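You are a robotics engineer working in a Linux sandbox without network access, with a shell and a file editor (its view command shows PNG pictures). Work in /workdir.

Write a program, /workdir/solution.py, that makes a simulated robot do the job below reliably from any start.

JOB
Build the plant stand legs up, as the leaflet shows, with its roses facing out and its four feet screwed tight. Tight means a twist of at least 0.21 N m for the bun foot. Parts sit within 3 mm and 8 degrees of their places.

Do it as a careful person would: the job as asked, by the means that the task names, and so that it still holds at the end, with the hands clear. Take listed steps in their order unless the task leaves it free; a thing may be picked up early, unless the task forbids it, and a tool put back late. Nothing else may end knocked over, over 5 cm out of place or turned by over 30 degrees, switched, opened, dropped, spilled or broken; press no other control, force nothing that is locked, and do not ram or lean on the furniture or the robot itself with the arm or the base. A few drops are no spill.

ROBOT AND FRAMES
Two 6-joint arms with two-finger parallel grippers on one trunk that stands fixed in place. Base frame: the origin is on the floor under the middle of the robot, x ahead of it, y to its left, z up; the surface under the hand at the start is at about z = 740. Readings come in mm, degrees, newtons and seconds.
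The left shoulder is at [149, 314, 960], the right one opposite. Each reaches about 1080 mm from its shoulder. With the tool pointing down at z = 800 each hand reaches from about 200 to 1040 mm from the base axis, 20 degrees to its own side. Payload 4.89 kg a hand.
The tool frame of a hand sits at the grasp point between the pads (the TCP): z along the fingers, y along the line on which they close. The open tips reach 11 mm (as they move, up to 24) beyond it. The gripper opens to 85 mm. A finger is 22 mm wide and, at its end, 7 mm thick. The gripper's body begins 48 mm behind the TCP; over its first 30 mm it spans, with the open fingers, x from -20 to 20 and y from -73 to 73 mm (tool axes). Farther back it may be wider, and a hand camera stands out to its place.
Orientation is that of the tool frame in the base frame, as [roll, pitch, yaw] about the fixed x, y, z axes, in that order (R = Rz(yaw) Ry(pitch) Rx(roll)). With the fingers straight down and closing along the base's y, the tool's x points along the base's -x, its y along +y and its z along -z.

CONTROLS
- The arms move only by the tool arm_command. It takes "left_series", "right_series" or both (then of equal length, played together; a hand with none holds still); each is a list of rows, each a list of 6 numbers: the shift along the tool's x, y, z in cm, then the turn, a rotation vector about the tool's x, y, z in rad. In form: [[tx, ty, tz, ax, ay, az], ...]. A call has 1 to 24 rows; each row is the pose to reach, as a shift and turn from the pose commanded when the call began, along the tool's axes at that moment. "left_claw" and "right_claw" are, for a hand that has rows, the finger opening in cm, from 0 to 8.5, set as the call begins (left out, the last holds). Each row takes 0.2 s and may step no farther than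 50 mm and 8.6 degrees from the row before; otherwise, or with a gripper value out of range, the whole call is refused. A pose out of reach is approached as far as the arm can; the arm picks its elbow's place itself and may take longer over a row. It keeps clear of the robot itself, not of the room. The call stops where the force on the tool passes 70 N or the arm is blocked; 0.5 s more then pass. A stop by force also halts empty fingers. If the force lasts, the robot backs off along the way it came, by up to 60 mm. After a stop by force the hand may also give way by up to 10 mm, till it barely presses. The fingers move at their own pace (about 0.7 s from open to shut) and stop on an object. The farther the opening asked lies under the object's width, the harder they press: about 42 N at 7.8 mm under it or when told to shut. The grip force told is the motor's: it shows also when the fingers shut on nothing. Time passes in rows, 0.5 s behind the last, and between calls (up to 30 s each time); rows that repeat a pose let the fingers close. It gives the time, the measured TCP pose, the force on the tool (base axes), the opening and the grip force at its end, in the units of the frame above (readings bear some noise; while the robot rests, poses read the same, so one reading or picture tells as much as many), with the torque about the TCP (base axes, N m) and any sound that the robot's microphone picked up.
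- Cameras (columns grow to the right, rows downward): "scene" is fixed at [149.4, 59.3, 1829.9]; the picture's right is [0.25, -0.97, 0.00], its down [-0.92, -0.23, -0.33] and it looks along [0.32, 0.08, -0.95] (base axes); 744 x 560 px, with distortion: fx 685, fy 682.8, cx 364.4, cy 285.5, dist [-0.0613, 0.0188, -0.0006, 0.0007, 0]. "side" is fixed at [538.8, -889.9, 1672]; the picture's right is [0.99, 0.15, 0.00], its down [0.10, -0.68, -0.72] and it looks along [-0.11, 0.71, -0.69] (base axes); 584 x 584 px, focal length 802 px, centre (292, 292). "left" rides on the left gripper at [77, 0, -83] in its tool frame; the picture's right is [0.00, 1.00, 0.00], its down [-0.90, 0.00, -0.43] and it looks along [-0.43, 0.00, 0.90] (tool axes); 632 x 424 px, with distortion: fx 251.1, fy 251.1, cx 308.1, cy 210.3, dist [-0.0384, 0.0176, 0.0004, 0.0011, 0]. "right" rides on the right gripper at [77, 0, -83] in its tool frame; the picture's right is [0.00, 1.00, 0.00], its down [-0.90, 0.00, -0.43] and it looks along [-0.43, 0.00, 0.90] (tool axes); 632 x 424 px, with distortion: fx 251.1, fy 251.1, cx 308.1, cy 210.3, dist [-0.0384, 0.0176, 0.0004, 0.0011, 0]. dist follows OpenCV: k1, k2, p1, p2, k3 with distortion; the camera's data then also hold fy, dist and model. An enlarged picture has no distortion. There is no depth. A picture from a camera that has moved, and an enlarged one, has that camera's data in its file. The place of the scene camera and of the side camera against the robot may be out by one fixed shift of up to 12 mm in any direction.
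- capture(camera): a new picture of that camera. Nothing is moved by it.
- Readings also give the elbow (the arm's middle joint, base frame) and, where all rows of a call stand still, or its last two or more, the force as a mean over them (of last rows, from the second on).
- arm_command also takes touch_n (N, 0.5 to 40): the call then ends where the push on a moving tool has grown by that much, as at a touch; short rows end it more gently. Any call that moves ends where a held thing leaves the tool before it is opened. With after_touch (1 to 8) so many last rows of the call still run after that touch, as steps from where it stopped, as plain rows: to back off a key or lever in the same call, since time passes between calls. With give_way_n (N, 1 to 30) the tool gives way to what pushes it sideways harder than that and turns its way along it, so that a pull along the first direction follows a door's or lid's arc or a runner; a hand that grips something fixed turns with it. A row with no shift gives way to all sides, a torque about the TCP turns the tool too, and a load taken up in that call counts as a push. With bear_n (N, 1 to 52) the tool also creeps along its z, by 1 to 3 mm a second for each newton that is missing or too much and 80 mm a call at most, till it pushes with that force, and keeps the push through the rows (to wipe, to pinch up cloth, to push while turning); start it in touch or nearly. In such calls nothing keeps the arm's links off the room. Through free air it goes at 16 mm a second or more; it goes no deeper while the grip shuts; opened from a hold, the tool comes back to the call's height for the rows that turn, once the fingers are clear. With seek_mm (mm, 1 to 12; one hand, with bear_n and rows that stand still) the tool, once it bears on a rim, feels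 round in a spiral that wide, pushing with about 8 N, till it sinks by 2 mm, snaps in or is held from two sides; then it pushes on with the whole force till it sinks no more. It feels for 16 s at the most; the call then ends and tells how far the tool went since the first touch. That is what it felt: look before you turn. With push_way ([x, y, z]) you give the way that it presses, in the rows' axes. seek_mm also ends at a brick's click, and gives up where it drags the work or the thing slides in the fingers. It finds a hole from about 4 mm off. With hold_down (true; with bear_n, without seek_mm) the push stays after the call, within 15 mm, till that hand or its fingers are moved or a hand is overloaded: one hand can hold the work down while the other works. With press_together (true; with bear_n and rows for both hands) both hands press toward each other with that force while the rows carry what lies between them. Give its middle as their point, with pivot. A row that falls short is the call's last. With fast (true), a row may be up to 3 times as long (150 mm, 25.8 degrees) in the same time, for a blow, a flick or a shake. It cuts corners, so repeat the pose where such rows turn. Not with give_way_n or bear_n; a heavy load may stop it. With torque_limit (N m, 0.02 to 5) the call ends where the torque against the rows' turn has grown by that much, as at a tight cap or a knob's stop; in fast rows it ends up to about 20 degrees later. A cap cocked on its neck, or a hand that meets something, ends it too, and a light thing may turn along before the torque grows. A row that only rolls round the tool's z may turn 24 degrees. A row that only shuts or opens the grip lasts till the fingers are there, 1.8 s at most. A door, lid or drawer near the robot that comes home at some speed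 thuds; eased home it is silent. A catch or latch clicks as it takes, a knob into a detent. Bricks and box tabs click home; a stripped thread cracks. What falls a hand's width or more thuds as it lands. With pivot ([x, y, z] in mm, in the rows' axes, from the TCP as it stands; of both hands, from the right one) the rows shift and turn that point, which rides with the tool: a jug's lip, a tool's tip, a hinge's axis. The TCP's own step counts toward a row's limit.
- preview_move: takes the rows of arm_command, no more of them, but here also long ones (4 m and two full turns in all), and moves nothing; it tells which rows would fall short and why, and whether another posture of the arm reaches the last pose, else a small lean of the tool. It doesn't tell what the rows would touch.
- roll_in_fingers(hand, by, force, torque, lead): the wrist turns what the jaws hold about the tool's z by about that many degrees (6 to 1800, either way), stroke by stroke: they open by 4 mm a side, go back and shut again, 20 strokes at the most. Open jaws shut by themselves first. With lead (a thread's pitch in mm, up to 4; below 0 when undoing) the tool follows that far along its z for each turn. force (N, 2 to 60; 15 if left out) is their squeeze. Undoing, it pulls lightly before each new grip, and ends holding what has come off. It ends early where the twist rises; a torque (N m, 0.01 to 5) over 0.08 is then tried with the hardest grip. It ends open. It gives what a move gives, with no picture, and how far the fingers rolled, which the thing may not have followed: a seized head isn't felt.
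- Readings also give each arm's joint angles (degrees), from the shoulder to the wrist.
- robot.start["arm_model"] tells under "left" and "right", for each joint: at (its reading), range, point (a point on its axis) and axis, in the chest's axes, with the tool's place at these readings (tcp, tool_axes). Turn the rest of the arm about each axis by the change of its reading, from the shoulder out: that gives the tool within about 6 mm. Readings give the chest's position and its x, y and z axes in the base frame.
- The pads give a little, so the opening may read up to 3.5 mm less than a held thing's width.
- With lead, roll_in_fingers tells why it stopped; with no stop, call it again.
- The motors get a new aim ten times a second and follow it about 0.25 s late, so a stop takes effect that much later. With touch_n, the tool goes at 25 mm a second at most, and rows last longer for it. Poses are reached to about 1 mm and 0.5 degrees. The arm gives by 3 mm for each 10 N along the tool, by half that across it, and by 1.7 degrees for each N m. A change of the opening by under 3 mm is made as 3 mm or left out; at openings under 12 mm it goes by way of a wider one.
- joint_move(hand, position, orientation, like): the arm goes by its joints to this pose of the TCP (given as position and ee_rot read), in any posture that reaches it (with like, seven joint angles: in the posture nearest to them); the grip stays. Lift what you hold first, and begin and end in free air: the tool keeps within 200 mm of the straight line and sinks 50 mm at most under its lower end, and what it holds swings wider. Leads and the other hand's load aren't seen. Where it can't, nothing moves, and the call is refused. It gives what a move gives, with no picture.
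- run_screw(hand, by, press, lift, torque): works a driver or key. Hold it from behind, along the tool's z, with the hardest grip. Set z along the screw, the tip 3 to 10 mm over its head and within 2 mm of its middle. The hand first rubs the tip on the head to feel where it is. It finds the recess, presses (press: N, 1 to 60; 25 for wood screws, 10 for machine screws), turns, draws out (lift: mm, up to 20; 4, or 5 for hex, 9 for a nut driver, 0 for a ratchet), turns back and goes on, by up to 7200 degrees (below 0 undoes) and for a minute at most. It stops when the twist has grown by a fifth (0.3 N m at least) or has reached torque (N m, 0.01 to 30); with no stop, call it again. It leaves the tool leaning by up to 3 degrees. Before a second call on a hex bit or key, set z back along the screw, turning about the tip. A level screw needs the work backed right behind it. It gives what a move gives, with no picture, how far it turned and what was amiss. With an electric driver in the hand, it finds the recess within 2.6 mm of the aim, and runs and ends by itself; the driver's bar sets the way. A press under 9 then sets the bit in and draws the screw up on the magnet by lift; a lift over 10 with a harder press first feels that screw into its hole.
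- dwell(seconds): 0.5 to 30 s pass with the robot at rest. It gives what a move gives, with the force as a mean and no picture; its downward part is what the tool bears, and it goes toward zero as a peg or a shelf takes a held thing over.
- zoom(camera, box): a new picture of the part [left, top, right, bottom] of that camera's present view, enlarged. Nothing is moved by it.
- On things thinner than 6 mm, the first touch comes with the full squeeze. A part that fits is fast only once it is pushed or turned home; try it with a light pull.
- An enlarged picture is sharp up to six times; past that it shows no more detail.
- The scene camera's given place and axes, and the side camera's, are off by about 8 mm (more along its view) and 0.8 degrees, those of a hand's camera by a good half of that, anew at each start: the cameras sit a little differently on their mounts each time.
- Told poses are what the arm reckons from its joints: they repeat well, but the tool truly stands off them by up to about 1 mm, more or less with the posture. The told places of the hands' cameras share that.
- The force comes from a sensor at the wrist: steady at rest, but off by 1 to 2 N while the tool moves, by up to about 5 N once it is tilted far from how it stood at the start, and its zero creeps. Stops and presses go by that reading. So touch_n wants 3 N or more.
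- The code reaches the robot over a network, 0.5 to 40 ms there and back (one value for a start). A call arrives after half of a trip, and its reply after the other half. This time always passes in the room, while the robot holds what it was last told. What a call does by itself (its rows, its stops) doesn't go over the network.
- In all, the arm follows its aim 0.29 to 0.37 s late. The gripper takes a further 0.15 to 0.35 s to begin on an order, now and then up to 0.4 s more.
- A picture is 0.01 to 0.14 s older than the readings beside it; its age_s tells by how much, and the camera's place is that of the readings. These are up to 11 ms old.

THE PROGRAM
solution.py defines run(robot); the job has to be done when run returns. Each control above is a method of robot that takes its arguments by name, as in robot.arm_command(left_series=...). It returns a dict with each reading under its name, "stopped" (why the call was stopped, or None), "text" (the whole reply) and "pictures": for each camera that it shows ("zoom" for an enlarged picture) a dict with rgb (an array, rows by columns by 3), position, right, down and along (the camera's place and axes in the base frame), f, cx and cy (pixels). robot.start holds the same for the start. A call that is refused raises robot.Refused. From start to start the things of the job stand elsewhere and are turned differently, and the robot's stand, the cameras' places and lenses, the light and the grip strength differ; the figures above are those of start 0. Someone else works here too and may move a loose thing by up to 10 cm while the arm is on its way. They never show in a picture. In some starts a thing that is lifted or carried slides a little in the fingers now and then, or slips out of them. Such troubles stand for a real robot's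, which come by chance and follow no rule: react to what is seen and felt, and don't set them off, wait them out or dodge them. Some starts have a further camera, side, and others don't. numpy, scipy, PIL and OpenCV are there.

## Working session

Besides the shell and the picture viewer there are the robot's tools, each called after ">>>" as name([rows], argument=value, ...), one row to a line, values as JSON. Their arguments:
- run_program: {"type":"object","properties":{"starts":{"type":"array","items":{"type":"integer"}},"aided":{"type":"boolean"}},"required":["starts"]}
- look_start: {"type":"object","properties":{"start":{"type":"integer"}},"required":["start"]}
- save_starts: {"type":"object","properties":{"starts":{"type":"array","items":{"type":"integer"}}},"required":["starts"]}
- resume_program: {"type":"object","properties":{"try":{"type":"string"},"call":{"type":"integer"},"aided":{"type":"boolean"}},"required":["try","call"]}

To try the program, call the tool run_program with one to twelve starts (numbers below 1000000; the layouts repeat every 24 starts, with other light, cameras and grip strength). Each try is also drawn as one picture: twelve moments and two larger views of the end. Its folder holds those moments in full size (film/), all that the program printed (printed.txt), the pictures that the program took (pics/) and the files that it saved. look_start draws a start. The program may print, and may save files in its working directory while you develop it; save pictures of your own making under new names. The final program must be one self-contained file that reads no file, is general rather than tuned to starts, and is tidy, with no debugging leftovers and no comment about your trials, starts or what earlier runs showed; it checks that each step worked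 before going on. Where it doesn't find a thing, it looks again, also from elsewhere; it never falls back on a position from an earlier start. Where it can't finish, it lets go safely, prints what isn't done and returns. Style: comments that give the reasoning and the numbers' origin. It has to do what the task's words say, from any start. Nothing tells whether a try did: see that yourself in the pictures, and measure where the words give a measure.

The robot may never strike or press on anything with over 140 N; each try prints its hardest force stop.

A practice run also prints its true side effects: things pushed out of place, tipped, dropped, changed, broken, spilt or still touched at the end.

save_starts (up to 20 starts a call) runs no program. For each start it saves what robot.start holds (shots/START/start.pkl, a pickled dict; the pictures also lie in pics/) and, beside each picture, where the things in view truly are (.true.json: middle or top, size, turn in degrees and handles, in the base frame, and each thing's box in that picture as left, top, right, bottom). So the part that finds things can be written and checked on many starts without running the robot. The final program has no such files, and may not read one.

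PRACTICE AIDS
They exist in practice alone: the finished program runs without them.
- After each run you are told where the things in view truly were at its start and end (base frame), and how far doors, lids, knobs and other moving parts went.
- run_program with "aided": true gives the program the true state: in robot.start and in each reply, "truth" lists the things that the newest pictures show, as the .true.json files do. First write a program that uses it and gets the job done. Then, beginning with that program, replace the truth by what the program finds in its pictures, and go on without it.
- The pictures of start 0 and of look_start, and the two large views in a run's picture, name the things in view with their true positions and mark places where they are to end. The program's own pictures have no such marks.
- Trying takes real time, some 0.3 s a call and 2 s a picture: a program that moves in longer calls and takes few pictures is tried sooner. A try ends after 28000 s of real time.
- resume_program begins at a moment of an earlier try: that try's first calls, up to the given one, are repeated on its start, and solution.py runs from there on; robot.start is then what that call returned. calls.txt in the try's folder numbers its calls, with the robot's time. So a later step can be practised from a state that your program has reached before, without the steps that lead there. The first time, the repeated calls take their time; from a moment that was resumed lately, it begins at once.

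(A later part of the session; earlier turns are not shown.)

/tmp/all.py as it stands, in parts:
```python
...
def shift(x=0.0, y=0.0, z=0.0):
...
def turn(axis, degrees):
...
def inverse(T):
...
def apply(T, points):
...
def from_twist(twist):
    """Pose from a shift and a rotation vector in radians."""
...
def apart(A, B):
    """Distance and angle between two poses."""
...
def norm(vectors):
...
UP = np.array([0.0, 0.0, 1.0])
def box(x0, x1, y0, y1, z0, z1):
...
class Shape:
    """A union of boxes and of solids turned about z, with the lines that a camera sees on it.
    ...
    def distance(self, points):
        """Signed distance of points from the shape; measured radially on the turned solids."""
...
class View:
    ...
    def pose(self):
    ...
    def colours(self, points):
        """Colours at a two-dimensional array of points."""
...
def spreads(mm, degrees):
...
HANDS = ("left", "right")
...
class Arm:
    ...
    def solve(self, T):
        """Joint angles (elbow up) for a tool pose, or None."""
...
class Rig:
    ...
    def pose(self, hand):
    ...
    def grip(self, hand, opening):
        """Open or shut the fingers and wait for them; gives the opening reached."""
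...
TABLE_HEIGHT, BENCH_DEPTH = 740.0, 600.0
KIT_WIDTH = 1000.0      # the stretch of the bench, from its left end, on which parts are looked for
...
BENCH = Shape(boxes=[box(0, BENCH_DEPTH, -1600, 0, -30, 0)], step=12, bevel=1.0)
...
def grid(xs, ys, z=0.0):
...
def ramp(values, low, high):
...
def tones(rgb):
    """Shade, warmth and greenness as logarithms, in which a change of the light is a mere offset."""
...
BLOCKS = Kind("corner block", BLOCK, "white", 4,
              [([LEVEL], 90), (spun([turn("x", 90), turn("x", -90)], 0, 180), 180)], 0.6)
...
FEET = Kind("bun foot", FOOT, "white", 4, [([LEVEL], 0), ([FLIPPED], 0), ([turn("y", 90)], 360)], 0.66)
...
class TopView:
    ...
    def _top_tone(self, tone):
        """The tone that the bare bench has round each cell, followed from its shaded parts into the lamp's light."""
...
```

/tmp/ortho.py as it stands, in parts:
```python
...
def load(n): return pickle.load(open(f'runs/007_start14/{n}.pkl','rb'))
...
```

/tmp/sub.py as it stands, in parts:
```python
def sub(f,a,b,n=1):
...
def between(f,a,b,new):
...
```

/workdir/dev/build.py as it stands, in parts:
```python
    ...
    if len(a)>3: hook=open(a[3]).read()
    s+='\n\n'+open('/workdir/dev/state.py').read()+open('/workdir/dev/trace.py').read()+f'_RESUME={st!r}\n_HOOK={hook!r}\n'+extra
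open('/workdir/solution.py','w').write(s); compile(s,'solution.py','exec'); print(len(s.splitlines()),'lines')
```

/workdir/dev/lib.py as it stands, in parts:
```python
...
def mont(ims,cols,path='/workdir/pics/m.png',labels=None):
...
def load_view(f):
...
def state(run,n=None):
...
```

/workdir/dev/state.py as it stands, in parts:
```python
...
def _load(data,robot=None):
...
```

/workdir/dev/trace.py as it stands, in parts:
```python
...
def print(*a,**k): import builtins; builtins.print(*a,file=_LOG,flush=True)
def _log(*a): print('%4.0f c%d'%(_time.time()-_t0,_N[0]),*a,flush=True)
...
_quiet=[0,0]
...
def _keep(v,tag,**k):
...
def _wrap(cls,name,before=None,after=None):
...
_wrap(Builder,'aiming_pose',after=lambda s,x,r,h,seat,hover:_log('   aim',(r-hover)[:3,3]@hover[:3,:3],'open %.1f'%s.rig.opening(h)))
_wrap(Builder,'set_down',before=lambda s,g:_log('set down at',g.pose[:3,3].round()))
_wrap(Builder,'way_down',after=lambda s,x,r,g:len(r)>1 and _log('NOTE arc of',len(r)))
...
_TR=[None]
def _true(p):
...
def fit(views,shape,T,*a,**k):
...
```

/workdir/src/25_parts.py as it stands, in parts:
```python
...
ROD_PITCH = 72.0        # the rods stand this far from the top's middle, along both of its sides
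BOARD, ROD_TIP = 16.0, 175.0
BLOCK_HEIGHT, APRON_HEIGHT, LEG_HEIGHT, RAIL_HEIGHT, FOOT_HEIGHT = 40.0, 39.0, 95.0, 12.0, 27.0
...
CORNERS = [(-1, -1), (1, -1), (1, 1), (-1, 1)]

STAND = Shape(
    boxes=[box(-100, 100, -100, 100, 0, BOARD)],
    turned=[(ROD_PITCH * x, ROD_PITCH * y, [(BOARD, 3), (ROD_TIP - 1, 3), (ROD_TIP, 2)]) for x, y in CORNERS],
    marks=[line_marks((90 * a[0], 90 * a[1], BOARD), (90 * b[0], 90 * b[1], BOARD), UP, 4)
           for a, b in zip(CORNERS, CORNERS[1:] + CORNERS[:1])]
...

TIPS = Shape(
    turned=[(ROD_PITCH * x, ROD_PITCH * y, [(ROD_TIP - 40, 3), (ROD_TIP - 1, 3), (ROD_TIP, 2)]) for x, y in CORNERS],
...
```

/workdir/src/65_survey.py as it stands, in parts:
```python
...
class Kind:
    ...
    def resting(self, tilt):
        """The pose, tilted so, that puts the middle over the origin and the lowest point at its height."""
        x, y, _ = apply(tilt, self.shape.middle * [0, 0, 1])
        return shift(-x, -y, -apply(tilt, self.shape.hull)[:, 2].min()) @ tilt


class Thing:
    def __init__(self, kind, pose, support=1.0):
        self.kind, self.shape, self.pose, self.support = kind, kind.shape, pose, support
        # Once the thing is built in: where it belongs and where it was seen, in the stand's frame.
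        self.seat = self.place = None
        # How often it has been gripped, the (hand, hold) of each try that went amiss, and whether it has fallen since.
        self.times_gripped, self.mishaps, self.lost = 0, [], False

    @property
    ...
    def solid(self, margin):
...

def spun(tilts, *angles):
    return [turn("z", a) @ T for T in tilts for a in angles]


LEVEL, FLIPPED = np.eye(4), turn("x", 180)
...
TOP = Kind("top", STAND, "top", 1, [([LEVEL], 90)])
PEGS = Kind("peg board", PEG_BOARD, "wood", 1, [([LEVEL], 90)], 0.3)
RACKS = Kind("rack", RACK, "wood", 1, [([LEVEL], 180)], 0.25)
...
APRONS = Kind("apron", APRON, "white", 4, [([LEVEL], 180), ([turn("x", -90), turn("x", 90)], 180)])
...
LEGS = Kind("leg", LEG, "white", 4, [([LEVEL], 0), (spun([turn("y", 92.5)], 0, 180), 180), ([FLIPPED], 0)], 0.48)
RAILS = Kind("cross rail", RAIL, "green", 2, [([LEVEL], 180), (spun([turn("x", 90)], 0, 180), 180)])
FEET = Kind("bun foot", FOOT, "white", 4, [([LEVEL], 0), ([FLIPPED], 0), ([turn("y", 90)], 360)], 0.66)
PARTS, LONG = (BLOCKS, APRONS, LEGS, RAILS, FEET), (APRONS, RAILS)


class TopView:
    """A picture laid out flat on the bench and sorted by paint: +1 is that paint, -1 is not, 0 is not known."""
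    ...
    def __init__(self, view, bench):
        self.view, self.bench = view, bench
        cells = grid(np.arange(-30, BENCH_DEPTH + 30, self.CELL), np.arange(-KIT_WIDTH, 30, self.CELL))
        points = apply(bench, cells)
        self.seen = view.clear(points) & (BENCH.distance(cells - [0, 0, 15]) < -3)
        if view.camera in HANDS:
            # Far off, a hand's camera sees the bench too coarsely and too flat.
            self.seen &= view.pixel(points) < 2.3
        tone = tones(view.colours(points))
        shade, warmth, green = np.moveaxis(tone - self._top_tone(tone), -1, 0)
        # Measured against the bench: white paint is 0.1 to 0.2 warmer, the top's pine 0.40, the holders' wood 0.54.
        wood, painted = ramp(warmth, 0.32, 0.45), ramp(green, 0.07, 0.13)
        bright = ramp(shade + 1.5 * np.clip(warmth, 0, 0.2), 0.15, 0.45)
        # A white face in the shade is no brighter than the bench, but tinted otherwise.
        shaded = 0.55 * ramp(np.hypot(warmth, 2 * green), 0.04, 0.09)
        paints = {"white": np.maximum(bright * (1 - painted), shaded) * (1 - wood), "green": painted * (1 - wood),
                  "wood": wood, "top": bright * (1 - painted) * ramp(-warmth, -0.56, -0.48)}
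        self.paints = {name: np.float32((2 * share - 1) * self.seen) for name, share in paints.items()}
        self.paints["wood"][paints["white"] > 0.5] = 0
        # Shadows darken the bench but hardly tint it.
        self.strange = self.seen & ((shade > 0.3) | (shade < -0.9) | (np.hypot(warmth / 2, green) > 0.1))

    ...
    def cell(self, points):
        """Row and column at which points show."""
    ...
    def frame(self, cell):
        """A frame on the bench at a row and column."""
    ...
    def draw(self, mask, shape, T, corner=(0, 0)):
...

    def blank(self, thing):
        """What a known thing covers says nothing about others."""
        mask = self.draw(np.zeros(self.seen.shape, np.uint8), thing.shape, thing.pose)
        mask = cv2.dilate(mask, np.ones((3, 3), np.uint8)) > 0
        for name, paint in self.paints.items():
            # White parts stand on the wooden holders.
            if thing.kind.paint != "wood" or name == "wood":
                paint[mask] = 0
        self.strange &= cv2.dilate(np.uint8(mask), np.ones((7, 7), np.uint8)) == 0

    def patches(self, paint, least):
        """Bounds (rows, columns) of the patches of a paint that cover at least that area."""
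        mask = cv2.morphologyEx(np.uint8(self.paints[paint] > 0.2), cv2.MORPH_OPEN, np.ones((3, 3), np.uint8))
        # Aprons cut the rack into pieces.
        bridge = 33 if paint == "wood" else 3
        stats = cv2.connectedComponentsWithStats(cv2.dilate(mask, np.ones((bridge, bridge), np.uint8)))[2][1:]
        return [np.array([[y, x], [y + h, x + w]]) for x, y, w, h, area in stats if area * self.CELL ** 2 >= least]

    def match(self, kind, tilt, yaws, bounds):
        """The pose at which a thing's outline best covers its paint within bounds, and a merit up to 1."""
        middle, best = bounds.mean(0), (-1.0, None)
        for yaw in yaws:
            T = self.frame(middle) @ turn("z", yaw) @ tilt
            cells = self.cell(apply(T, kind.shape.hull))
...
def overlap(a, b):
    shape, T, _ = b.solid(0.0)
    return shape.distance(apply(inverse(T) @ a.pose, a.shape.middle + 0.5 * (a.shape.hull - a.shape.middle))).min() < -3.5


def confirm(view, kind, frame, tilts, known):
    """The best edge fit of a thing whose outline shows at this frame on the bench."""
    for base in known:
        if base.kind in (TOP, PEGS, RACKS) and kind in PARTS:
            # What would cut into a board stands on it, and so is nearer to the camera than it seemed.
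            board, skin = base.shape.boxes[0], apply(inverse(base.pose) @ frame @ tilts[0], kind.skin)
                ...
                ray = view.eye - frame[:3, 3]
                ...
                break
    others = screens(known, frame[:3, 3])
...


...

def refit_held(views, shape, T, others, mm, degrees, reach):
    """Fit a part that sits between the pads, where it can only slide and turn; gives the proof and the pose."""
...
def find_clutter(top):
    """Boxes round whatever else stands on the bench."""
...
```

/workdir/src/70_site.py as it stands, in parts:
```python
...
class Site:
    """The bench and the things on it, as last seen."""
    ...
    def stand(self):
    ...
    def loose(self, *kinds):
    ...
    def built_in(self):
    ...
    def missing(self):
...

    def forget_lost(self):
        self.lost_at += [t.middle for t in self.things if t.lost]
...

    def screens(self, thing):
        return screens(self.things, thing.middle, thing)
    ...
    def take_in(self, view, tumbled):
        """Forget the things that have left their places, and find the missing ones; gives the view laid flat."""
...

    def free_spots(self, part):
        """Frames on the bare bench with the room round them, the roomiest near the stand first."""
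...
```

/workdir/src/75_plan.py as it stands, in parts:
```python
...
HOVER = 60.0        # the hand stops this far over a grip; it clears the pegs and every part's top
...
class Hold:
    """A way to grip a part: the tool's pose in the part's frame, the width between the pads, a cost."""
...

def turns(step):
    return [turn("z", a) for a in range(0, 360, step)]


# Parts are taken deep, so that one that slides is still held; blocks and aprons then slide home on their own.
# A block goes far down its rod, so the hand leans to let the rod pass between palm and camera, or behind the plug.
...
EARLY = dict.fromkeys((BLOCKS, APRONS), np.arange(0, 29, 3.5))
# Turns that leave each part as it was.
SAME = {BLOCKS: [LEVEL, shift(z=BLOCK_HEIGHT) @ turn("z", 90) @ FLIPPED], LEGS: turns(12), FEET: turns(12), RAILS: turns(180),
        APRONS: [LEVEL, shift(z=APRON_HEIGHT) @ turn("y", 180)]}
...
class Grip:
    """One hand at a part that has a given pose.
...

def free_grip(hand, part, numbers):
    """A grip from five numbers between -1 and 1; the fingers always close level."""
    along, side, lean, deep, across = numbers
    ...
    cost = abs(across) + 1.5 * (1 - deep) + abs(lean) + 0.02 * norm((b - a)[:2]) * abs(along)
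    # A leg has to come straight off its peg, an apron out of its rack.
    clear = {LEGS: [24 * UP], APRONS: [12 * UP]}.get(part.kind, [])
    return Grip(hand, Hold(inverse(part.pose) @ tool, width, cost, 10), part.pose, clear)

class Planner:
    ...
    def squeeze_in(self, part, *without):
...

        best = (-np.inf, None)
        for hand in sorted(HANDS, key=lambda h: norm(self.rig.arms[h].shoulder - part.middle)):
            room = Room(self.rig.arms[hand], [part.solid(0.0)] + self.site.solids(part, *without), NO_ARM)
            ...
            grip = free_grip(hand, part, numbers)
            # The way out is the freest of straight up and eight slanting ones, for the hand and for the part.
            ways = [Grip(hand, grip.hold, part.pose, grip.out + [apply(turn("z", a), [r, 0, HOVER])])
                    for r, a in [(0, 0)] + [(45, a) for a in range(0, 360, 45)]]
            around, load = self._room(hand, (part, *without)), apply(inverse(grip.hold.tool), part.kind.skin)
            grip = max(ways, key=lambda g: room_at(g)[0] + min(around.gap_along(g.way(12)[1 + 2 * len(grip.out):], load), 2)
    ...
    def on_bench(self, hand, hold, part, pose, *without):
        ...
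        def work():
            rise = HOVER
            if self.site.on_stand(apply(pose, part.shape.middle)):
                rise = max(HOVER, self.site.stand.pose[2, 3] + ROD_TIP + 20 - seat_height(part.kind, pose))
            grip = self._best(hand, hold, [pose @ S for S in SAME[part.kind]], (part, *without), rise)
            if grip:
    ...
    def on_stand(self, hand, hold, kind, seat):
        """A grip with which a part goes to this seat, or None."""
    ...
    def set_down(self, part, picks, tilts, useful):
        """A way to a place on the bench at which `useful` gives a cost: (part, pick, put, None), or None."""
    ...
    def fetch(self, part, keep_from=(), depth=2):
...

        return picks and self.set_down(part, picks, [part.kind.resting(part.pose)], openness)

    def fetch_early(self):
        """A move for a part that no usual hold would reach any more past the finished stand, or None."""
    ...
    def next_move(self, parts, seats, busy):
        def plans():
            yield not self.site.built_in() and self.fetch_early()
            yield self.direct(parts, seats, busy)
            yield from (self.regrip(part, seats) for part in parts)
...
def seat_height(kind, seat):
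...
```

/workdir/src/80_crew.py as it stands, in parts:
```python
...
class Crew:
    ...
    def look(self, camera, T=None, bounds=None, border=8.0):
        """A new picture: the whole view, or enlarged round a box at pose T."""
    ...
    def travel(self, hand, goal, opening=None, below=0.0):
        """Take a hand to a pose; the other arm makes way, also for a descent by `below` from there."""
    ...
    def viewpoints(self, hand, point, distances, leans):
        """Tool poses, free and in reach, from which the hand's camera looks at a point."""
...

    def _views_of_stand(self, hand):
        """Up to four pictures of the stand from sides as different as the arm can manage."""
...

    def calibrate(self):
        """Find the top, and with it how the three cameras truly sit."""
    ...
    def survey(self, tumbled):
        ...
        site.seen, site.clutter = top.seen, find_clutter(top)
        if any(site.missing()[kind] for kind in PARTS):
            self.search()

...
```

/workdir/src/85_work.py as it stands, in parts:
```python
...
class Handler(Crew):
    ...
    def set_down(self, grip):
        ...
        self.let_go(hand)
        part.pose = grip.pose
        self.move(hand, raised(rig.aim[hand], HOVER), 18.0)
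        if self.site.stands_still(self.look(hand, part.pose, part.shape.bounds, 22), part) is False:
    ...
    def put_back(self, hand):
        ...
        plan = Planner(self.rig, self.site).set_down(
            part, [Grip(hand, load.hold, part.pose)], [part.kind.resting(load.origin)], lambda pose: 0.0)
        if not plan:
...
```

```bash
cd /workdir; cat > /tmp/e4.py <<'EOF'
import sys; sys.path.insert(0,'/tmp')
from sub import *
sub('25_parts.py','''STAND = Shape(
    boxes=[box(-100, 100, -100, 100, 0, BOARD)],
    turned=[(ROD_PITCH * x, ROD_PITCH * y, [(BOARD, 3), (ROD_TIP - 1, 3), (ROD_TIP, 2)]) for x, y in CORNERS],
''','''RODS = [(ROD_PITCH * x, ROD_PITCH * y, [(BOARD, 3), (ROD_TIP - 1, 3), (ROD_TIP, 2)]) for x, y in CORNERS]

STAND = Shape(
    boxes=[box(-100, 100, -100, 100, 0, BOARD)], turned=RODS,
''')
sub('25_parts.py','''TIPS = Shape(''','''# All of the stand but the bare pine of its face.
STAND_RIM = Shape(turned=RODS, hidden=[
    np.sort(apply(turn("z", a), box(-100, 100, 90, 100, 0, BOARD)), 0) for a in (0, 90, 180, 270)])

TIPS = Shape(''')
sub('65_survey.py','''        return shift(-x, -y, -apply(tilt, self.shape.hull)[:, 2].min()) @ tilt
''','''        return shift(-x, -y, -apply(tilt, self.shape.hull)[:, 2].min()) @ tilt

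    def nearest_rest(self, pose):
        """The rest that it would most nearly fall into from a pose."""
        return max((T @ S for tilts, _ in self.rests for T in tilts for S in SAME[self]), key=lambda T: T[2, :3] @ pose[2, :3])
''')
sub('65_survey.py','[([LEVEL], 180), (spun([turn("x", 90)], 0, 180), 180)])','[([LEVEL, FLIPPED], 180), (spun([turn("x", 90)], 0, 180), 180)])')
s=open('/workdir/src/75_plan.py').read(); i=s.index('# Turns that leave each'); j=s.index('\n\n',i); same=s[i:j+1]
sub('75_plan.py',same,'')
sub('75_plan.py','''def turns(step):
    return [turn("z", a) for a in range(0, 360, step)]


''','')
sub('65_survey.py','''def spun(''','''def turns(step):
    return [turn("z", a) for a in range(0, 360, step)]


def spun(''')
sub('65_survey.py','(APRONS, RAILS)\n','(APRONS, RAILS)\n'+same)
sub('65_survey.py','ramp(warmth, 0.32, 0.45), ramp','ramp(warmth, 0.25, 0.35), ramp')
between('65_survey.py','    def blank(self','    def patches','''    def blank(self, thing):
        """What a known thing covers says nothing about others, but parts do show against bare wood."""
        def outline(shape, border):
            mask = self.draw(np.zeros(self.seen.shape, np.uint8), shape, thing.pose)
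            return cv2.dilate(mask, np.ones((border, border), np.uint8)) > 0

        self.paints["wood"][outline(thing.shape, 3)] = 0
        if thing.kind.paint != "wood":
            painted = outline(STAND_RIM if thing.kind is TOP else thing.shape, 3)
            self.paints["white"][painted] = self.paints["green"][painted] = 0
        self.strange &= ~outline(thing.shape, 9)

    def votes(self, paint, points):
        """What the picture says of the rays through a two-dimensional array of points."""
        cells = np.float32(self.cell(points))
        return cv2.remap(self.paints[paint], cells[..., 1], cells[..., 0], cv2.INTER_LINEAR)

    def suspects(self, kinds):
        """Points at which there is enough unexplained paint for one of these kinds."""
        return [self.frame(bounds.mean(0))[:3, 3] for paint in sorted({kind.paint for kind in kinds})
                for bounds in self.patches(paint, 400) if norm(np.ptp(bounds, axis=0)) * self.CELL < 330]

''')
sub('65_survey.py','''    return shape.distance(apply(inverse(T) @ a.pose, a.shape.middle + 0.5 * (a.shape.hull - a.shape.middle))).min() < -3.5
''','''    points = np.vstack([a.kind.skin, a.shape.middle + 0.5 * (a.shape.hull - a.shape.middle)])
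    return shape.distance(apply(inverse(T) @ a.pose, points)).min() < -4
''')
sub('65_survey.py','if base.kind in (TOP, PEGS, RACKS) and kind in PARTS:','if base.kind in (PEGS, RACKS) and kind in PARTS:')
sub('65_survey.py','''def refit_held(''','''def likely_poses(tops, kind, centre, solids):
    """Poses near a point on the bench in which a part best fills the room that its paint takes in several views."""
    def merits(turned, middles):
        index = np.rint((points @ turned.as_matrix().transpose(0, 2, 1) + middles[:, None] - origin) / step).astype(int)
        return evidence[tuple(np.clip(index, 0, np.array(evidence.shape) - 1).T)].mean(0)

    step, origin, random = 3.0, centre - [180, 180, 6], np.random.default_rng(0)
    cells = origin + step * np.moveaxis(np.mgrid[:121, :121, :76], 0, -1)
    votes = np.array([top.votes(kind.paint, cells.reshape(121 * 121, -1, 3)) for top in tops])
    # A view that shows something else there outweighs two that show the paint.
    evidence = np.minimum(votes, 2 * votes).mean(0).reshape(cells.shape[:3])
    for shape, T, _ in solids:
        near = (evidence > -1) & (norm(cells - apply(T, shape.middle)) < shape.radius)
        evidence[near] -= 2 * (shape.distance(apply(inverse(T), cells[near])) < -1)
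    evidence = np.pad(evidence[1:-1, 1:-1, 1:-1], 1, constant_values=-1)
    if evidence.max() < 0.3:
        return []
    points = 0.92 * (random.choice(kind.skin, 90) - kind.shape.middle)
    levers = np.sqrt(np.mean(norm(points)[:, None] ** 2 - points ** 2, 0))
    # The best of many random poses each climb on by ever smaller random steps.
    turned, middles = Rotation.random(15000, random), random.choice(cells[evidence > 0.6 * evidence.max()], 15000)
    best = np.argsort(-merits(turned, middles))[:40]
    for stride in np.geomspace(8, 0.8, 16):
        steps = stride * random.normal(size=(40 * 60, 6)) * (np.arange(40 * 60) % 60 > 0)[:, None]
        turned = turned[np.repeat(best, 60)] * Rotation.from_rotvec(steps[:, 3:] / levers)
        middles = middles[np.repeat(best, 60)] + steps[:, :3]
        scores = merits(turned, middles)
        best = 60 * np.arange(40) + scores.reshape(40, 60).argmax(1)
    return [from_twist(np.r_[middles[k], turned[k].as_rotvec()]) @ shift(*-kind.shape.middle)
            for k in best[np.argsort(-scores[best])] if scores[k] > max(0.2, scores.max() - 0.15)]


def find_askew(tops, kind, centre, known):
    """A part that lies on, in or against other things, from several views; or None."""
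    views, others = [top.view for top in tops if top.view.camera in HANDS], screens(known, centre)
    solids = [thing.solid(0.0) for thing in known] + [(BENCH, tops[0].bench, 0.0)]
    found = []
    for T in likely_poses(tops, kind, centre, solids)[:20]:
        for reach in (10, 4):
            T, support = fit(views, kind.shape, T, spreads([reach / 2] * 3, [reach] * 3), reach, others)
        found.append(Thing(kind, T, support))
    found = [thing for thing in found if thing.support > kind.least and not any(overlap(thing, other) for other in known)]
    return max(found, key=lambda thing: thing.support, default=None)


def refit_held(''')
sub('70_site.py','''    def forget_lost''','''    def wanted(self):
        return [kind for kind in PARTS if self.missing()[kind]]

    def astray(self):
        """Loose parts that lie on the stand, or lean on something."""
        return [t for t in self.loose(*PARTS) if t.kind.nearest_rest(t.pose)[2, :3] @ t.pose[2, :3] < 0.997
                or t.askew or self.on_stand(t.middle)]

    def forget_lost''')
sub('70_site.py','''        return [t for t in self.loose(*PARTS) if t.kind.nearest_rest(t.pose)[2, :3] @ t.pose[2, :3] < 0.997
                or t.askew or self.on_stand(t.middle)]
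''','''        return [t for t in self.loose(*PARTS) if t.askew or self.on_stand(t.middle)]
''')
sub('65_survey.py','''        # How often it has been gripped, the (hand, hold) of each try that went amiss, and whether it has fallen since.
        self.times_gripped, self.mishaps, self.lost = 0, [], False
''','''        # How often it has been gripped, and the (hand, hold) of each try that went amiss.
        self.times_gripped, self.mishaps = 0, []
        # Whether it has fallen since it was last seen, and whether it was found leaning on something.
        self.lost = self.askew = False
''')
sub('65_survey.py','''    return max(found, key=lambda thing: thing.support, default=None)
''','''    return max(found, key=lambda thing: thing.support, default=None)
''')
sub('70_site.py','''    def free_spots''','''    def take_in_askew(self, tops, centre):
        """Find the missing parts that several views of one place show, however they lie."""
        for kind in self.wanted():
            thing = find_askew(tops, kind, centre, self.things)
            if thing:
                thing.askew = True
                self.things.append(thing)
                for top in tops:
                    top.blank(thing)

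    def free_spots''')
sub('85_work.py','''        part.pose = grip.pose
''','''        part.pose, part.askew = grip.pose, False
''')
sub('85_work.py','[part.kind.resting(load.origin)]','[part.kind.nearest_rest(load.origin), part.kind.resting(load.origin)]')
between('80_crew.py','    def _views_of_stand','    def calibrate','''    def views_round(self, hand, poses, count, T, bounds):
        """Pictures of a box at pose T, from some of these tool poses that differ as much as possible."""
        chosen = sorted(poses, key=lambda U: apart(U, self.rig.pose(hand))[1])[:1]
        while len(chosen) < min(count, len(poses)):
            chosen.append(max(poses, key=lambda U: min(apart(U, V)[1] + apart(U, V)[0] / 20 for V in chosen)))
        for tool in sorted(chosen, key=lambda U: self.rig.arms[hand].solve(U)[5]):
            self.travel(hand, tool, 85)
            yield self.look(hand, T, bounds, 35)

    def _views_of_stand(self, hand):
        middle = self.site.stand.pose[:3, 3] + [0, 0, 60]
        poses = self.viewpoints(hand, middle, (330,), (-15, 0, 20))
        if len(poses) < 6:
            poses += self.viewpoints(hand, middle, (330, 420, 520), (10, 30))
        return self.views_round(hand, poses, 4, self.site.stand.pose, STAND.bounds)

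''')
between('80_crew.py','        if any(site.missing()[kind] for kind in PARTS):\n            self.search()',None,'''        if site.wanted():
            # A missing part may stand anywhere, so keep over the height of a leg, and higher over the stand.
            site.clutter += [(Shape(hidden=[box(0, BENCH_DEPTH, -KIT_WIDTH, 0, 0, LEG_HEIGHT + 10)]), site.bench, 5.0),
                             (Shape(hidden=[box(-110, 110, -110, 110, 0, ROD_TIP + 35)]), site.stand.pose, 5.0)]
            try:
                self.search(top)
            finally:
                for part in site.loose(*PARTS):
                    top.blank(part)
                site.clutter = find_clutter(top)

    def inspect(self, point, count):
        """Views of a place on the bench from several sides, laid flat, till no part is missing any more."""
        site = self.site
        options = {hand: self.viewpoints(hand, point + 30 * UP, (330, 420), (0, 18) if count > 1 else (-15, 0)) for hand in HANDS}
        hand = max(HANDS, key=lambda h: len(options[h]) - 4 * self.parked[h])
        tops = []
        for view in self.views_round(hand, options[hand], count, shift(*point), box(-130, 130, -130, 130, 0, 60)):
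            tops.append(site.take_in(view, True))
            site.seen |= tops[-1].seen
            if not site.wanted():
                break
        return tops

    def search(self, overhead):
        """Look for missing parts with the hands' cameras: round unexplained paint, round the stand, then all over."""
        site = self.site
        cells = grid(np.array([120.0, 300.0, 480.0]), np.arange(-880.0, 0, 190)).reshape(-1, 3)
        unseen = cv2.blur(np.float32(~site.seen), (130, 130))[tuple(np.int32((cells[:, :2] - TopView.ORIGIN) / TopView.CELL).T)]
        unvisited = list(apply(site.bench, cells[np.argsort(-np.round(unseen, 1), kind="stable")]))
        start = site.lost_at[-1] if site.lost_at else site.stand.middle
        suspects = sorted(overhead.suspects(site.wanted()) + [site.stand.pose[:3, 3]], key=lambda p: norm(p - start))
        checked = []
        while site.wanted() and (suspects or unvisited):
            if not suspects:
                suspects = [p for top in self.inspect(unvisited.pop(0), 1) for p in top.suspects(site.wanted())]
                continue
            point = suspects.pop(0)
            if len(checked) < 8 and all(norm(point - p) > 60 for p in checked):
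                checked.append(point)
                tops = self.inspect(point, 4)
                if len(tops) > 1:
                    site.take_in_askew([overhead] + tops, point)
''')
# planner
sub('75_plan.py','''def free_grip(hand, part, numbers):
    """A grip from five numbers between -1 and 1; the fingers always close level."""''','''def free_grip(hand, part, numbers, lift):
    """A grip from five numbers between -1 and 1, with a first lift straight up; the fingers always close level."""''')
sub('75_plan.py','''    # A leg has to come straight off its peg, an apron out of its rack.
    clear = {LEGS: [24 * UP], APRONS: [12 * UP]}.get(part.kind, [])
    return Grip(hand, Hold(inverse(part.pose) @ tool, width, cost, 10), part.pose, clear)''','''    return Grip(hand, Hold(inverse(part.pose) @ tool, width, cost, 10), part.pose, [lift * UP] * (lift > 0))''')
sub('75_plan.py','free_grip(hand, part, numbers)\n','free_grip(hand, part, numbers, lift)\n',0)
sub('75_plan.py','''        best = (-np.inf, None)
''','''        best, lift = (-np.inf, None), self.site.lift_needed(part, part.pose)
''')
sub('75_plan.py','''            # The way out is the freest of straight up and eight slanting ones, for the hand and for the part.
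            ways = [Grip(hand, grip.hold, part.pose, grip.out + [apply(turn("z", a), [r, 0, HOVER])])
                    for r, a in [(0, 0)] + [(45, a) for a in range(0, 360, 45)]]
''','''            # The way out is the freest, for hand and part, of straight up, eight slanting ones and straight back.
            ways = [apply(turn("z", a), [r, 0, max(HOVER, lift + 20)]) for r, a in [(0, 0)] + [(45, a) for a in range(0, 360, 45)]]
            ways = [Grip(hand, grip.hold, part.pose, grip.out + [end]) for end in ways + [lift * UP - 120 * grip.tool[:3, 2]]]
''')
sub('75_plan.py','''            rise = HOVER
            if self.site.on_stand(apply(pose, part.shape.middle)):
                rise = max(HOVER, self.site.stand.pose[2, 3] + ROD_TIP + 20 - seat_height(part.kind, pose))
''','''            rise = max(HOVER, self.site.lift_needed(part, pose))
''')
sub('70_site.py','''    def screens(self''','''    def lift_needed(self, part, pose):
        """How far a part has to rise straight up: off a rod, off its peg or out of its rack."""
        rods = apply(self.stand.pose, [(x, y, z) for x, y, _ in RODS for z in np.arange(BOARD, ROD_TIP + 1, 4)])
        if part.shape.distance(apply(inverse(pose), rods)).min() < 1:
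            return rods[:, 2].max() + 20 - apply(pose, part.shape.hull)[:, 2].min()
        return {LEGS: 24, APRONS: 12}.get(part.kind, 0)

    def screens(self''')
sub('75_plan.py','''        return picks and self.set_down(part, picks, [part.kind.resting(part.pose)], openness)''','''        tilts = part.kind.nearest_rest(part.pose), part.kind.resting(part.pose)
        return picks and next(filter(None, (self.set_down(part, picks, [tilt], openness) for tilt in tilts)), None)''')
sub('75_plan.py','''            yield not self.site.built_in() and self.fetch_early()
''','''            yield from map(self.fetch, self.site.astray())
            yield not self.site.built_in() and self.fetch_early()
''')
sub('/workdir/dev/trace.py',"_wrap(Builder,'set_down'","""def _ask(s,tops,centre):
    for t in tops: _keep(t.view,'search')
    _pickle.dump(dict(views=[t.view.n for t in tops],centre=centre,truth=_TR[0],bench=s.bench,wanted=[k.name for k in s.wanted()],things=[(t.kind.name,t.pose) for t in s.things]),open('ask%04d.pkl'%_N[0],'wb'))
    _quiet[1]=1; return list(s.things)
def _ask2(s,x,r,tops,centre):
    _quiet[1]=0
    _log('NOTE askew at',centre.round(),len(tops),[(t.kind.name,round(t.support,2),t.middle.round(),round(np.degrees(np.arccos(t.pose[2,2]))),*([(_true(t)['centre']-t.middle).round(),_true(t)['tilt']] if _true(t) else [])) for t in s.things if t not in x])
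_wrap(Site,'take_in_askew',before=_ask,after=_ask2)
_wrap(Builder,'set_down'""")
EOF
python3 /tmp/e4.py; python3 dev/build.py t; cat > /tmp/t3.py <<'EOF'
import sys; sys.path.insert(0,'/workdir/dev')
from lib import *
def one(d):
    fs=sorted(glob.glob(d+'/v*_mosaic.pkl')); st=sorted(glob.glob(d+'/state*.pkl'))
    if not fs or not st: return None
    v=load_view(fs[0]); b=_load(open(st[0],'rb').read())[0]; old=b.site
    site=Site(old.bench,{}); site.things=[old.stand]; t=time.time(); top=site.take_in(v,False)
    err=[min(norm(t.middle-o.middle) for o in old.things if o.kind is t.kind) for t in site.things if any(o.kind is t.kind for o in old.things)]
    flips=sum(apart(t.pose,o.pose)[1]>20 and t.kind in (RAILS,) and t.pose[2,2]*o.pose[2,2]<0 for t in site.things for o in old.things if o.kind is t.kind and norm(t.middle-o.middle)<5)
    return d.split('/')[-1],{k.name:n for k,n in site.missing().items() if n},'err %.1f'%max(err),'flips',flips,'sus',[apply(inverse(site.bench),p).round()[:2].tolist() for p in top.suspects(PARTS)]
import multiprocessing as mp
with mp.Pool(2) as p:
    for r in p.imap(one,sorted(glob.glob('/workdir/runs/02[123]*'))):
        if r: print(*r,flush=True)
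EOF
OMP_NUM_THREADS=1 timeout 570 python3 /tmp/t3.py 2>&1 | cut -c1-200
```

```text
2801 lines
multiprocessing.pool.RemoteTraceback: 
"""
Traceback (most recent call last):
  File "/tmp/t3.py", line 6, in one
    v=load_view(fs[0]); b=_load(open(st[0],'rb').read())[0]; old=b.site
                          ^^^^^
NameError: name '_load' is not defined. Did you mean: 'Load'?
"""

The above exception was the direct cause of the following exception:

Traceback (most recent call last):
  File "/tmp/t3.py", line 13, in <module>
    for r in p.imap(one,sorted(glob.glob('/workdir/runs/02[123]*'))):
             ~~~~~~^^^^^^^^^^^^^^^^^^^^^^^^^^^^^^^^^^^^^^^^^^^^^^^^^
NameError: name '_load' is not defined
```

```bash
cd /workdir; sed -i "s/b=_load(open(st\[0\],'rb').read())\[0\]/b=state(d.split('\/')[-1])/" /tmp/t3.py; OMP_NUM_THREADS=1 timeout 570 python3 /tmp/t3.py 2>&1 | cut -c1-200
```

```text
021_start11 {} err 0.5 flips 0 sus [[99.0, -978.0], [188.0, -973.0], [497.0, -948.0]]
021_start12 {} err 0.1 flips 0 sus [[99.0, -982.0], [189.0, -976.0], [488.0, -949.0]]
021_start19 {} err 0.3 flips 0 sus [[100.0, -983.0], [188.0, -977.0], [495.0, -950.0], [535.0, -302.0]]
021_start2 {} err 0.3 flips 0 sus [[100.0, -974.0], [187.0, -970.0], [497.0, -946.0]]
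021_start3 {} err 0.0 flips 0 sus [[101.0, -974.0], [189.0, -969.0], [498.0, -945.0]]
021_start9 {} err 0.3 flips 0 sus [[99.0, -979.0], [189.0, -974.0], [499.0, -947.0]]
022_start13 {} err 0.1 flips 0 sus [[98.0, -980.0], [188.0, -974.0], [499.0, -947.0]]
022_start14 {} err 0.0 flips 0 sus [[100.0, -978.0], [190.0, -973.0], [499.0, -947.0]]
022_start15 {} err 0.0 flips 0 sus [[100.0, -982.0], [190.0, -975.0], [491.0, -948.0]]
022_start16 {} err 0.0 flips 0 sus [[100.0, -979.0], [189.0, -973.0], [498.0, -947.0]]
022_start18 {} err 0.1 flips 0 sus [[99.0, -984.0], [189.0, -976.0], [483.0, -949.0]]
022_start20 {} err 1.2 flips 0 sus [[99.0, -976.0], [187.0, -971.0], [498.0, -947.0]]
022_start22 {} err 0.0 flips 0 sus [[103.0, -986.0], [193.0, -978.0], [484.0, -950.0]]
022_start7 {} err 0.3 flips 0 sus [[95.0, -978.0], [184.0, -972.0], [497.0, -948.0]]
023_start24 {} err 0.0 flips 0 sus [[189.0, -960.0], [498.0, -944.0], [511.0, -615.0]]
023_start26 {} err 0.1 flips 0 sus [[102.0, -987.0], [190.0, -979.0], [477.0, -951.0], [548.0, -220.0], [563.0, -915.0]]
023_start30 {} err 0.0 flips 0 sus [[99.0, -977.0], [189.0, -972.0], [499.0, -947.0]]
023_start31 {} err 0.4 flips 0 sus [[190.0, -977.0], [484.0, -950.0]]
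023_start37 {} err 0.0 flips 0 sus [[101.0, -981.0], [188.0, -975.0], [498.0, -948.0]]
023_start39 {} err 1.1 flips 0 sus [[99.0, -989.0], [191.0, -981.0], [451.0, -951.0]]
023_start41 {} err 0.0 flips 0 sus [[86.0, -976.0], [180.0, -972.0], [464.0, -947.0]]
023_start42 {} err 0.0 flips 0 sus []
023_start43 {} err 0.0 flips 0 sus [[101.0, -984.0], [191.0, -977.0], [482.0, -950.0]]
023_start45 {'corner block': 4, 'leg': 3, 'bun foot': 2} err 0.2 flips 0 sus [[192.0, -967.0], [498.0, -945.0]]
```

```bash
cd /workdir; cat > /tmp/t4.py <<'EOF'
import sys; sys.path.insert(0,'/workdir/dev')
from lib import *
for d in sorted(glob.glob('/workdir/runs/02[123]*')):
    fs=sorted(glob.glob(d+'/v*_mosaic.pkl')); st=sorted(glob.glob(d+'/state*.pkl'))
    if not fs or not st: continue
    v=load_view(fs[0]); old=state(d.split('/')[-1]).site; top=TopView(v,old.bench)
    cells=grid(np.arange(-30,BENCH_DEPTH+30,1.5),np.arange(-KIT_WIDTH,30,1.5)); tone=tones(v.colours(apply(old.bench,cells))); rel=tone-top._top_tone(tone)
    def m(things,shape=None):
        k=np.zeros(top.seen.shape,np.uint8)
        for t in things: top.draw(k,shape or t.shape,t.pose)
        return cv2.erode(k,np.ones((5,5),np.uint8))>0
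    w=m(old.loose(BLOCKS,LEGS,FEET))&top.seen; p=m([old.stand])&(cv2.dilate(top.draw(np.zeros(top.seen.shape,np.uint8),STAND_RIM,old.stand.pose),np.ones((5,5),np.uint8))==0)&top.seen
    print(d.split('/')[-1],'white',np.percentile(rel[w][:,1],[10,50,85]),'pine',np.percentile(rel[p][:,1],[2,10,50,90]),'shade w/p %.2f %.2f'%(np.median(rel[w][:,0]),np.median(rel[p][:,0])),'peak',np.percentile(v.colours(apply(old.bench,cells))[p],90,axis=0).round())
EOF
python3 /tmp/t4.py
```

```text
021_start11 white [0.09 0.11 0.13] pine [0.35 0.36 0.41 0.5 ] shade w/p 0.64 0.49 peak [184. 163. 125.]
021_start12 white [0.09 0.1  0.13] pine [0.34 0.35 0.4  0.49] shade w/p 0.64 0.48 peak [222. 203. 154.]
021_start19 white [0.07 0.09 0.16] pine [0.3  0.31 0.36 0.46] shade w/p 0.56 0.46 peak [228. 199. 150.]
021_start2 white [0.1  0.11 0.13] pine [0.35 0.35 0.41 0.5 ] shade w/p 0.63 0.50 peak [187. 172. 132.]
021_start3 white [0.08 0.09 0.11] pine [0.34 0.35 0.4  0.49] shade w/p 0.63 0.48 peak [192. 170. 125.]
021_start9 white [0.08 0.1  0.12] pine [0.34 0.35 0.4  0.49] shade w/p 0.65 0.52 peak [198. 176. 135.]
022_start13 white [0.08 0.09 0.12] pine [0.33 0.34 0.39 0.48] shade w/p 0.65 0.52 peak [225. 190. 140.]
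022_start14 white [0.06 0.08 0.1 ] pine [0.31 0.32 0.37 0.47] shade w/p 0.61 0.48 peak [221. 190. 143.]
022_start15 white [0.06 0.08 0.11] pine [0.33 0.34 0.39 0.48] shade w/p 0.64 0.50 peak [187. 161. 115.]
022_start16 white [0.06 0.08 0.11] pine [0.3  0.31 0.37 0.46] shade w/p 0.65 0.47 peak [224. 202. 154.]
022_start18 white [0.08 0.09 0.13] pine [0.33 0.34 0.39 0.48] shade w/p 0.63 0.49 peak [210. 179. 130.]
022_start20 white [0.06 0.09 0.12] pine [0.31 0.32 0.38 0.47] shade w/p 0.61 0.46 peak [243. 207. 148.]
022_start22 white [0.08 0.1  0.16] pine [0.35 0.36 0.41 0.49] shade w/p 0.61 0.51 peak [190. 161. 110.]
022_start7 white [0.08 0.09 0.11] pine [0.33 0.34 0.38 0.48] shade w/p 0.63 0.49 peak [215. 192. 147.]
023_start24 white [0.07 0.09 0.11] pine [0.31 0.32 0.37 0.47] shade w/p 0.60 0.53 peak [234. 198. 142.]
023_start26 white [0.06 0.09 0.18] pine [0.3  0.31 0.37 0.46] shade w/p 0.61 0.52 peak [227. 195. 136.]
023_start30 white [0.09 0.1  0.12] pine [0.34 0.35 0.4  0.49] shade w/p 0.65 0.49 peak [211. 192. 146.]
023_start31 white [0.07 0.09 0.12] pine [0.33 0.34 0.39 0.48] shade w/p 0.66 0.50 peak [201. 166. 120.]
023_start37 white [0.1  0.11 0.13] pine [0.35 0.36 0.41 0.5 ] shade w/p 0.62 0.52 peak [195. 197. 166.]
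023_start39 white [0.07 0.1  0.18] pine [0.33 0.34 0.39 0.48] shade w/p 0.60 0.50 peak [205. 185. 144.]
023_start41 white [0.09 0.11 0.15] pine [0.36 0.37 0.42 0.51] shade w/p 0.62 0.51 peak [182. 165. 127.]
023_start42 white [0.08 0.09 0.11] pine [0.33 0.33 0.39 0.47] shade w/p 0.62 0.48 peak [218. 188. 140.]
023_start43 white [0.07 0.08 0.14] pine [0.31 0.32 0.37 0.47] shade w/p 0.61 0.46 peak [222. 194. 139.]
023_start45 white [0.09 0.11 0.21] pine [0.33 0.34 0.4  0.49] shade w/p 0.55 0.52 peak [230. 211. 170.]
```

```bash
cd /workdir; cat > /tmp/t5.py <<'EOF'
import sys; sys.path.insert(0,'/workdir/dev')
from lib import *
d='/workdir/runs/023_start45'
v=load_view(sorted(glob.glob(d+'/v*_mosaic.pkl'))[0]); old=state('023_start45').site
site=Site(old.bench,{}); site.things=[old.stand]; top=site.take_in(v,False)
print([(t.kind.name,apply(inverse(site.bench),t.middle).round()[:2].tolist()) for t in old.things if not any(u.kind is t.kind and norm(u.middle-t.middle)<5 for u in site.things)])
top0=TopView(v,old.bench); cells=grid(np.arange(-30,BENCH_DEPTH+30,1.5),np.arange(-KIT_WIDTH,30,1.5))
f=lambda a:Image.fromarray(np.uint8(np.clip(a,0,255))[::-1,::-1]).convert('RGB')
mont([f(v.colours(apply(old.bench,cells))),f(127+127*top0.paints['white'])],2)
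EOF
python3 /tmp/t5.py
```

```text
[('corner block', [144.0, -195.0]), ('corner block', [92.0, -368.0]), ('leg', [104.0, -260.0]), ('corner block', [39.0, -515.0]), ('bun foot', [169.0, -92.0]), ('corner block', [77.0, -115.0]), ('bun foot', [118.0, -35.0]), ('leg', [52.0, -41.0]), ('leg', [35.0, -397.0])]
```

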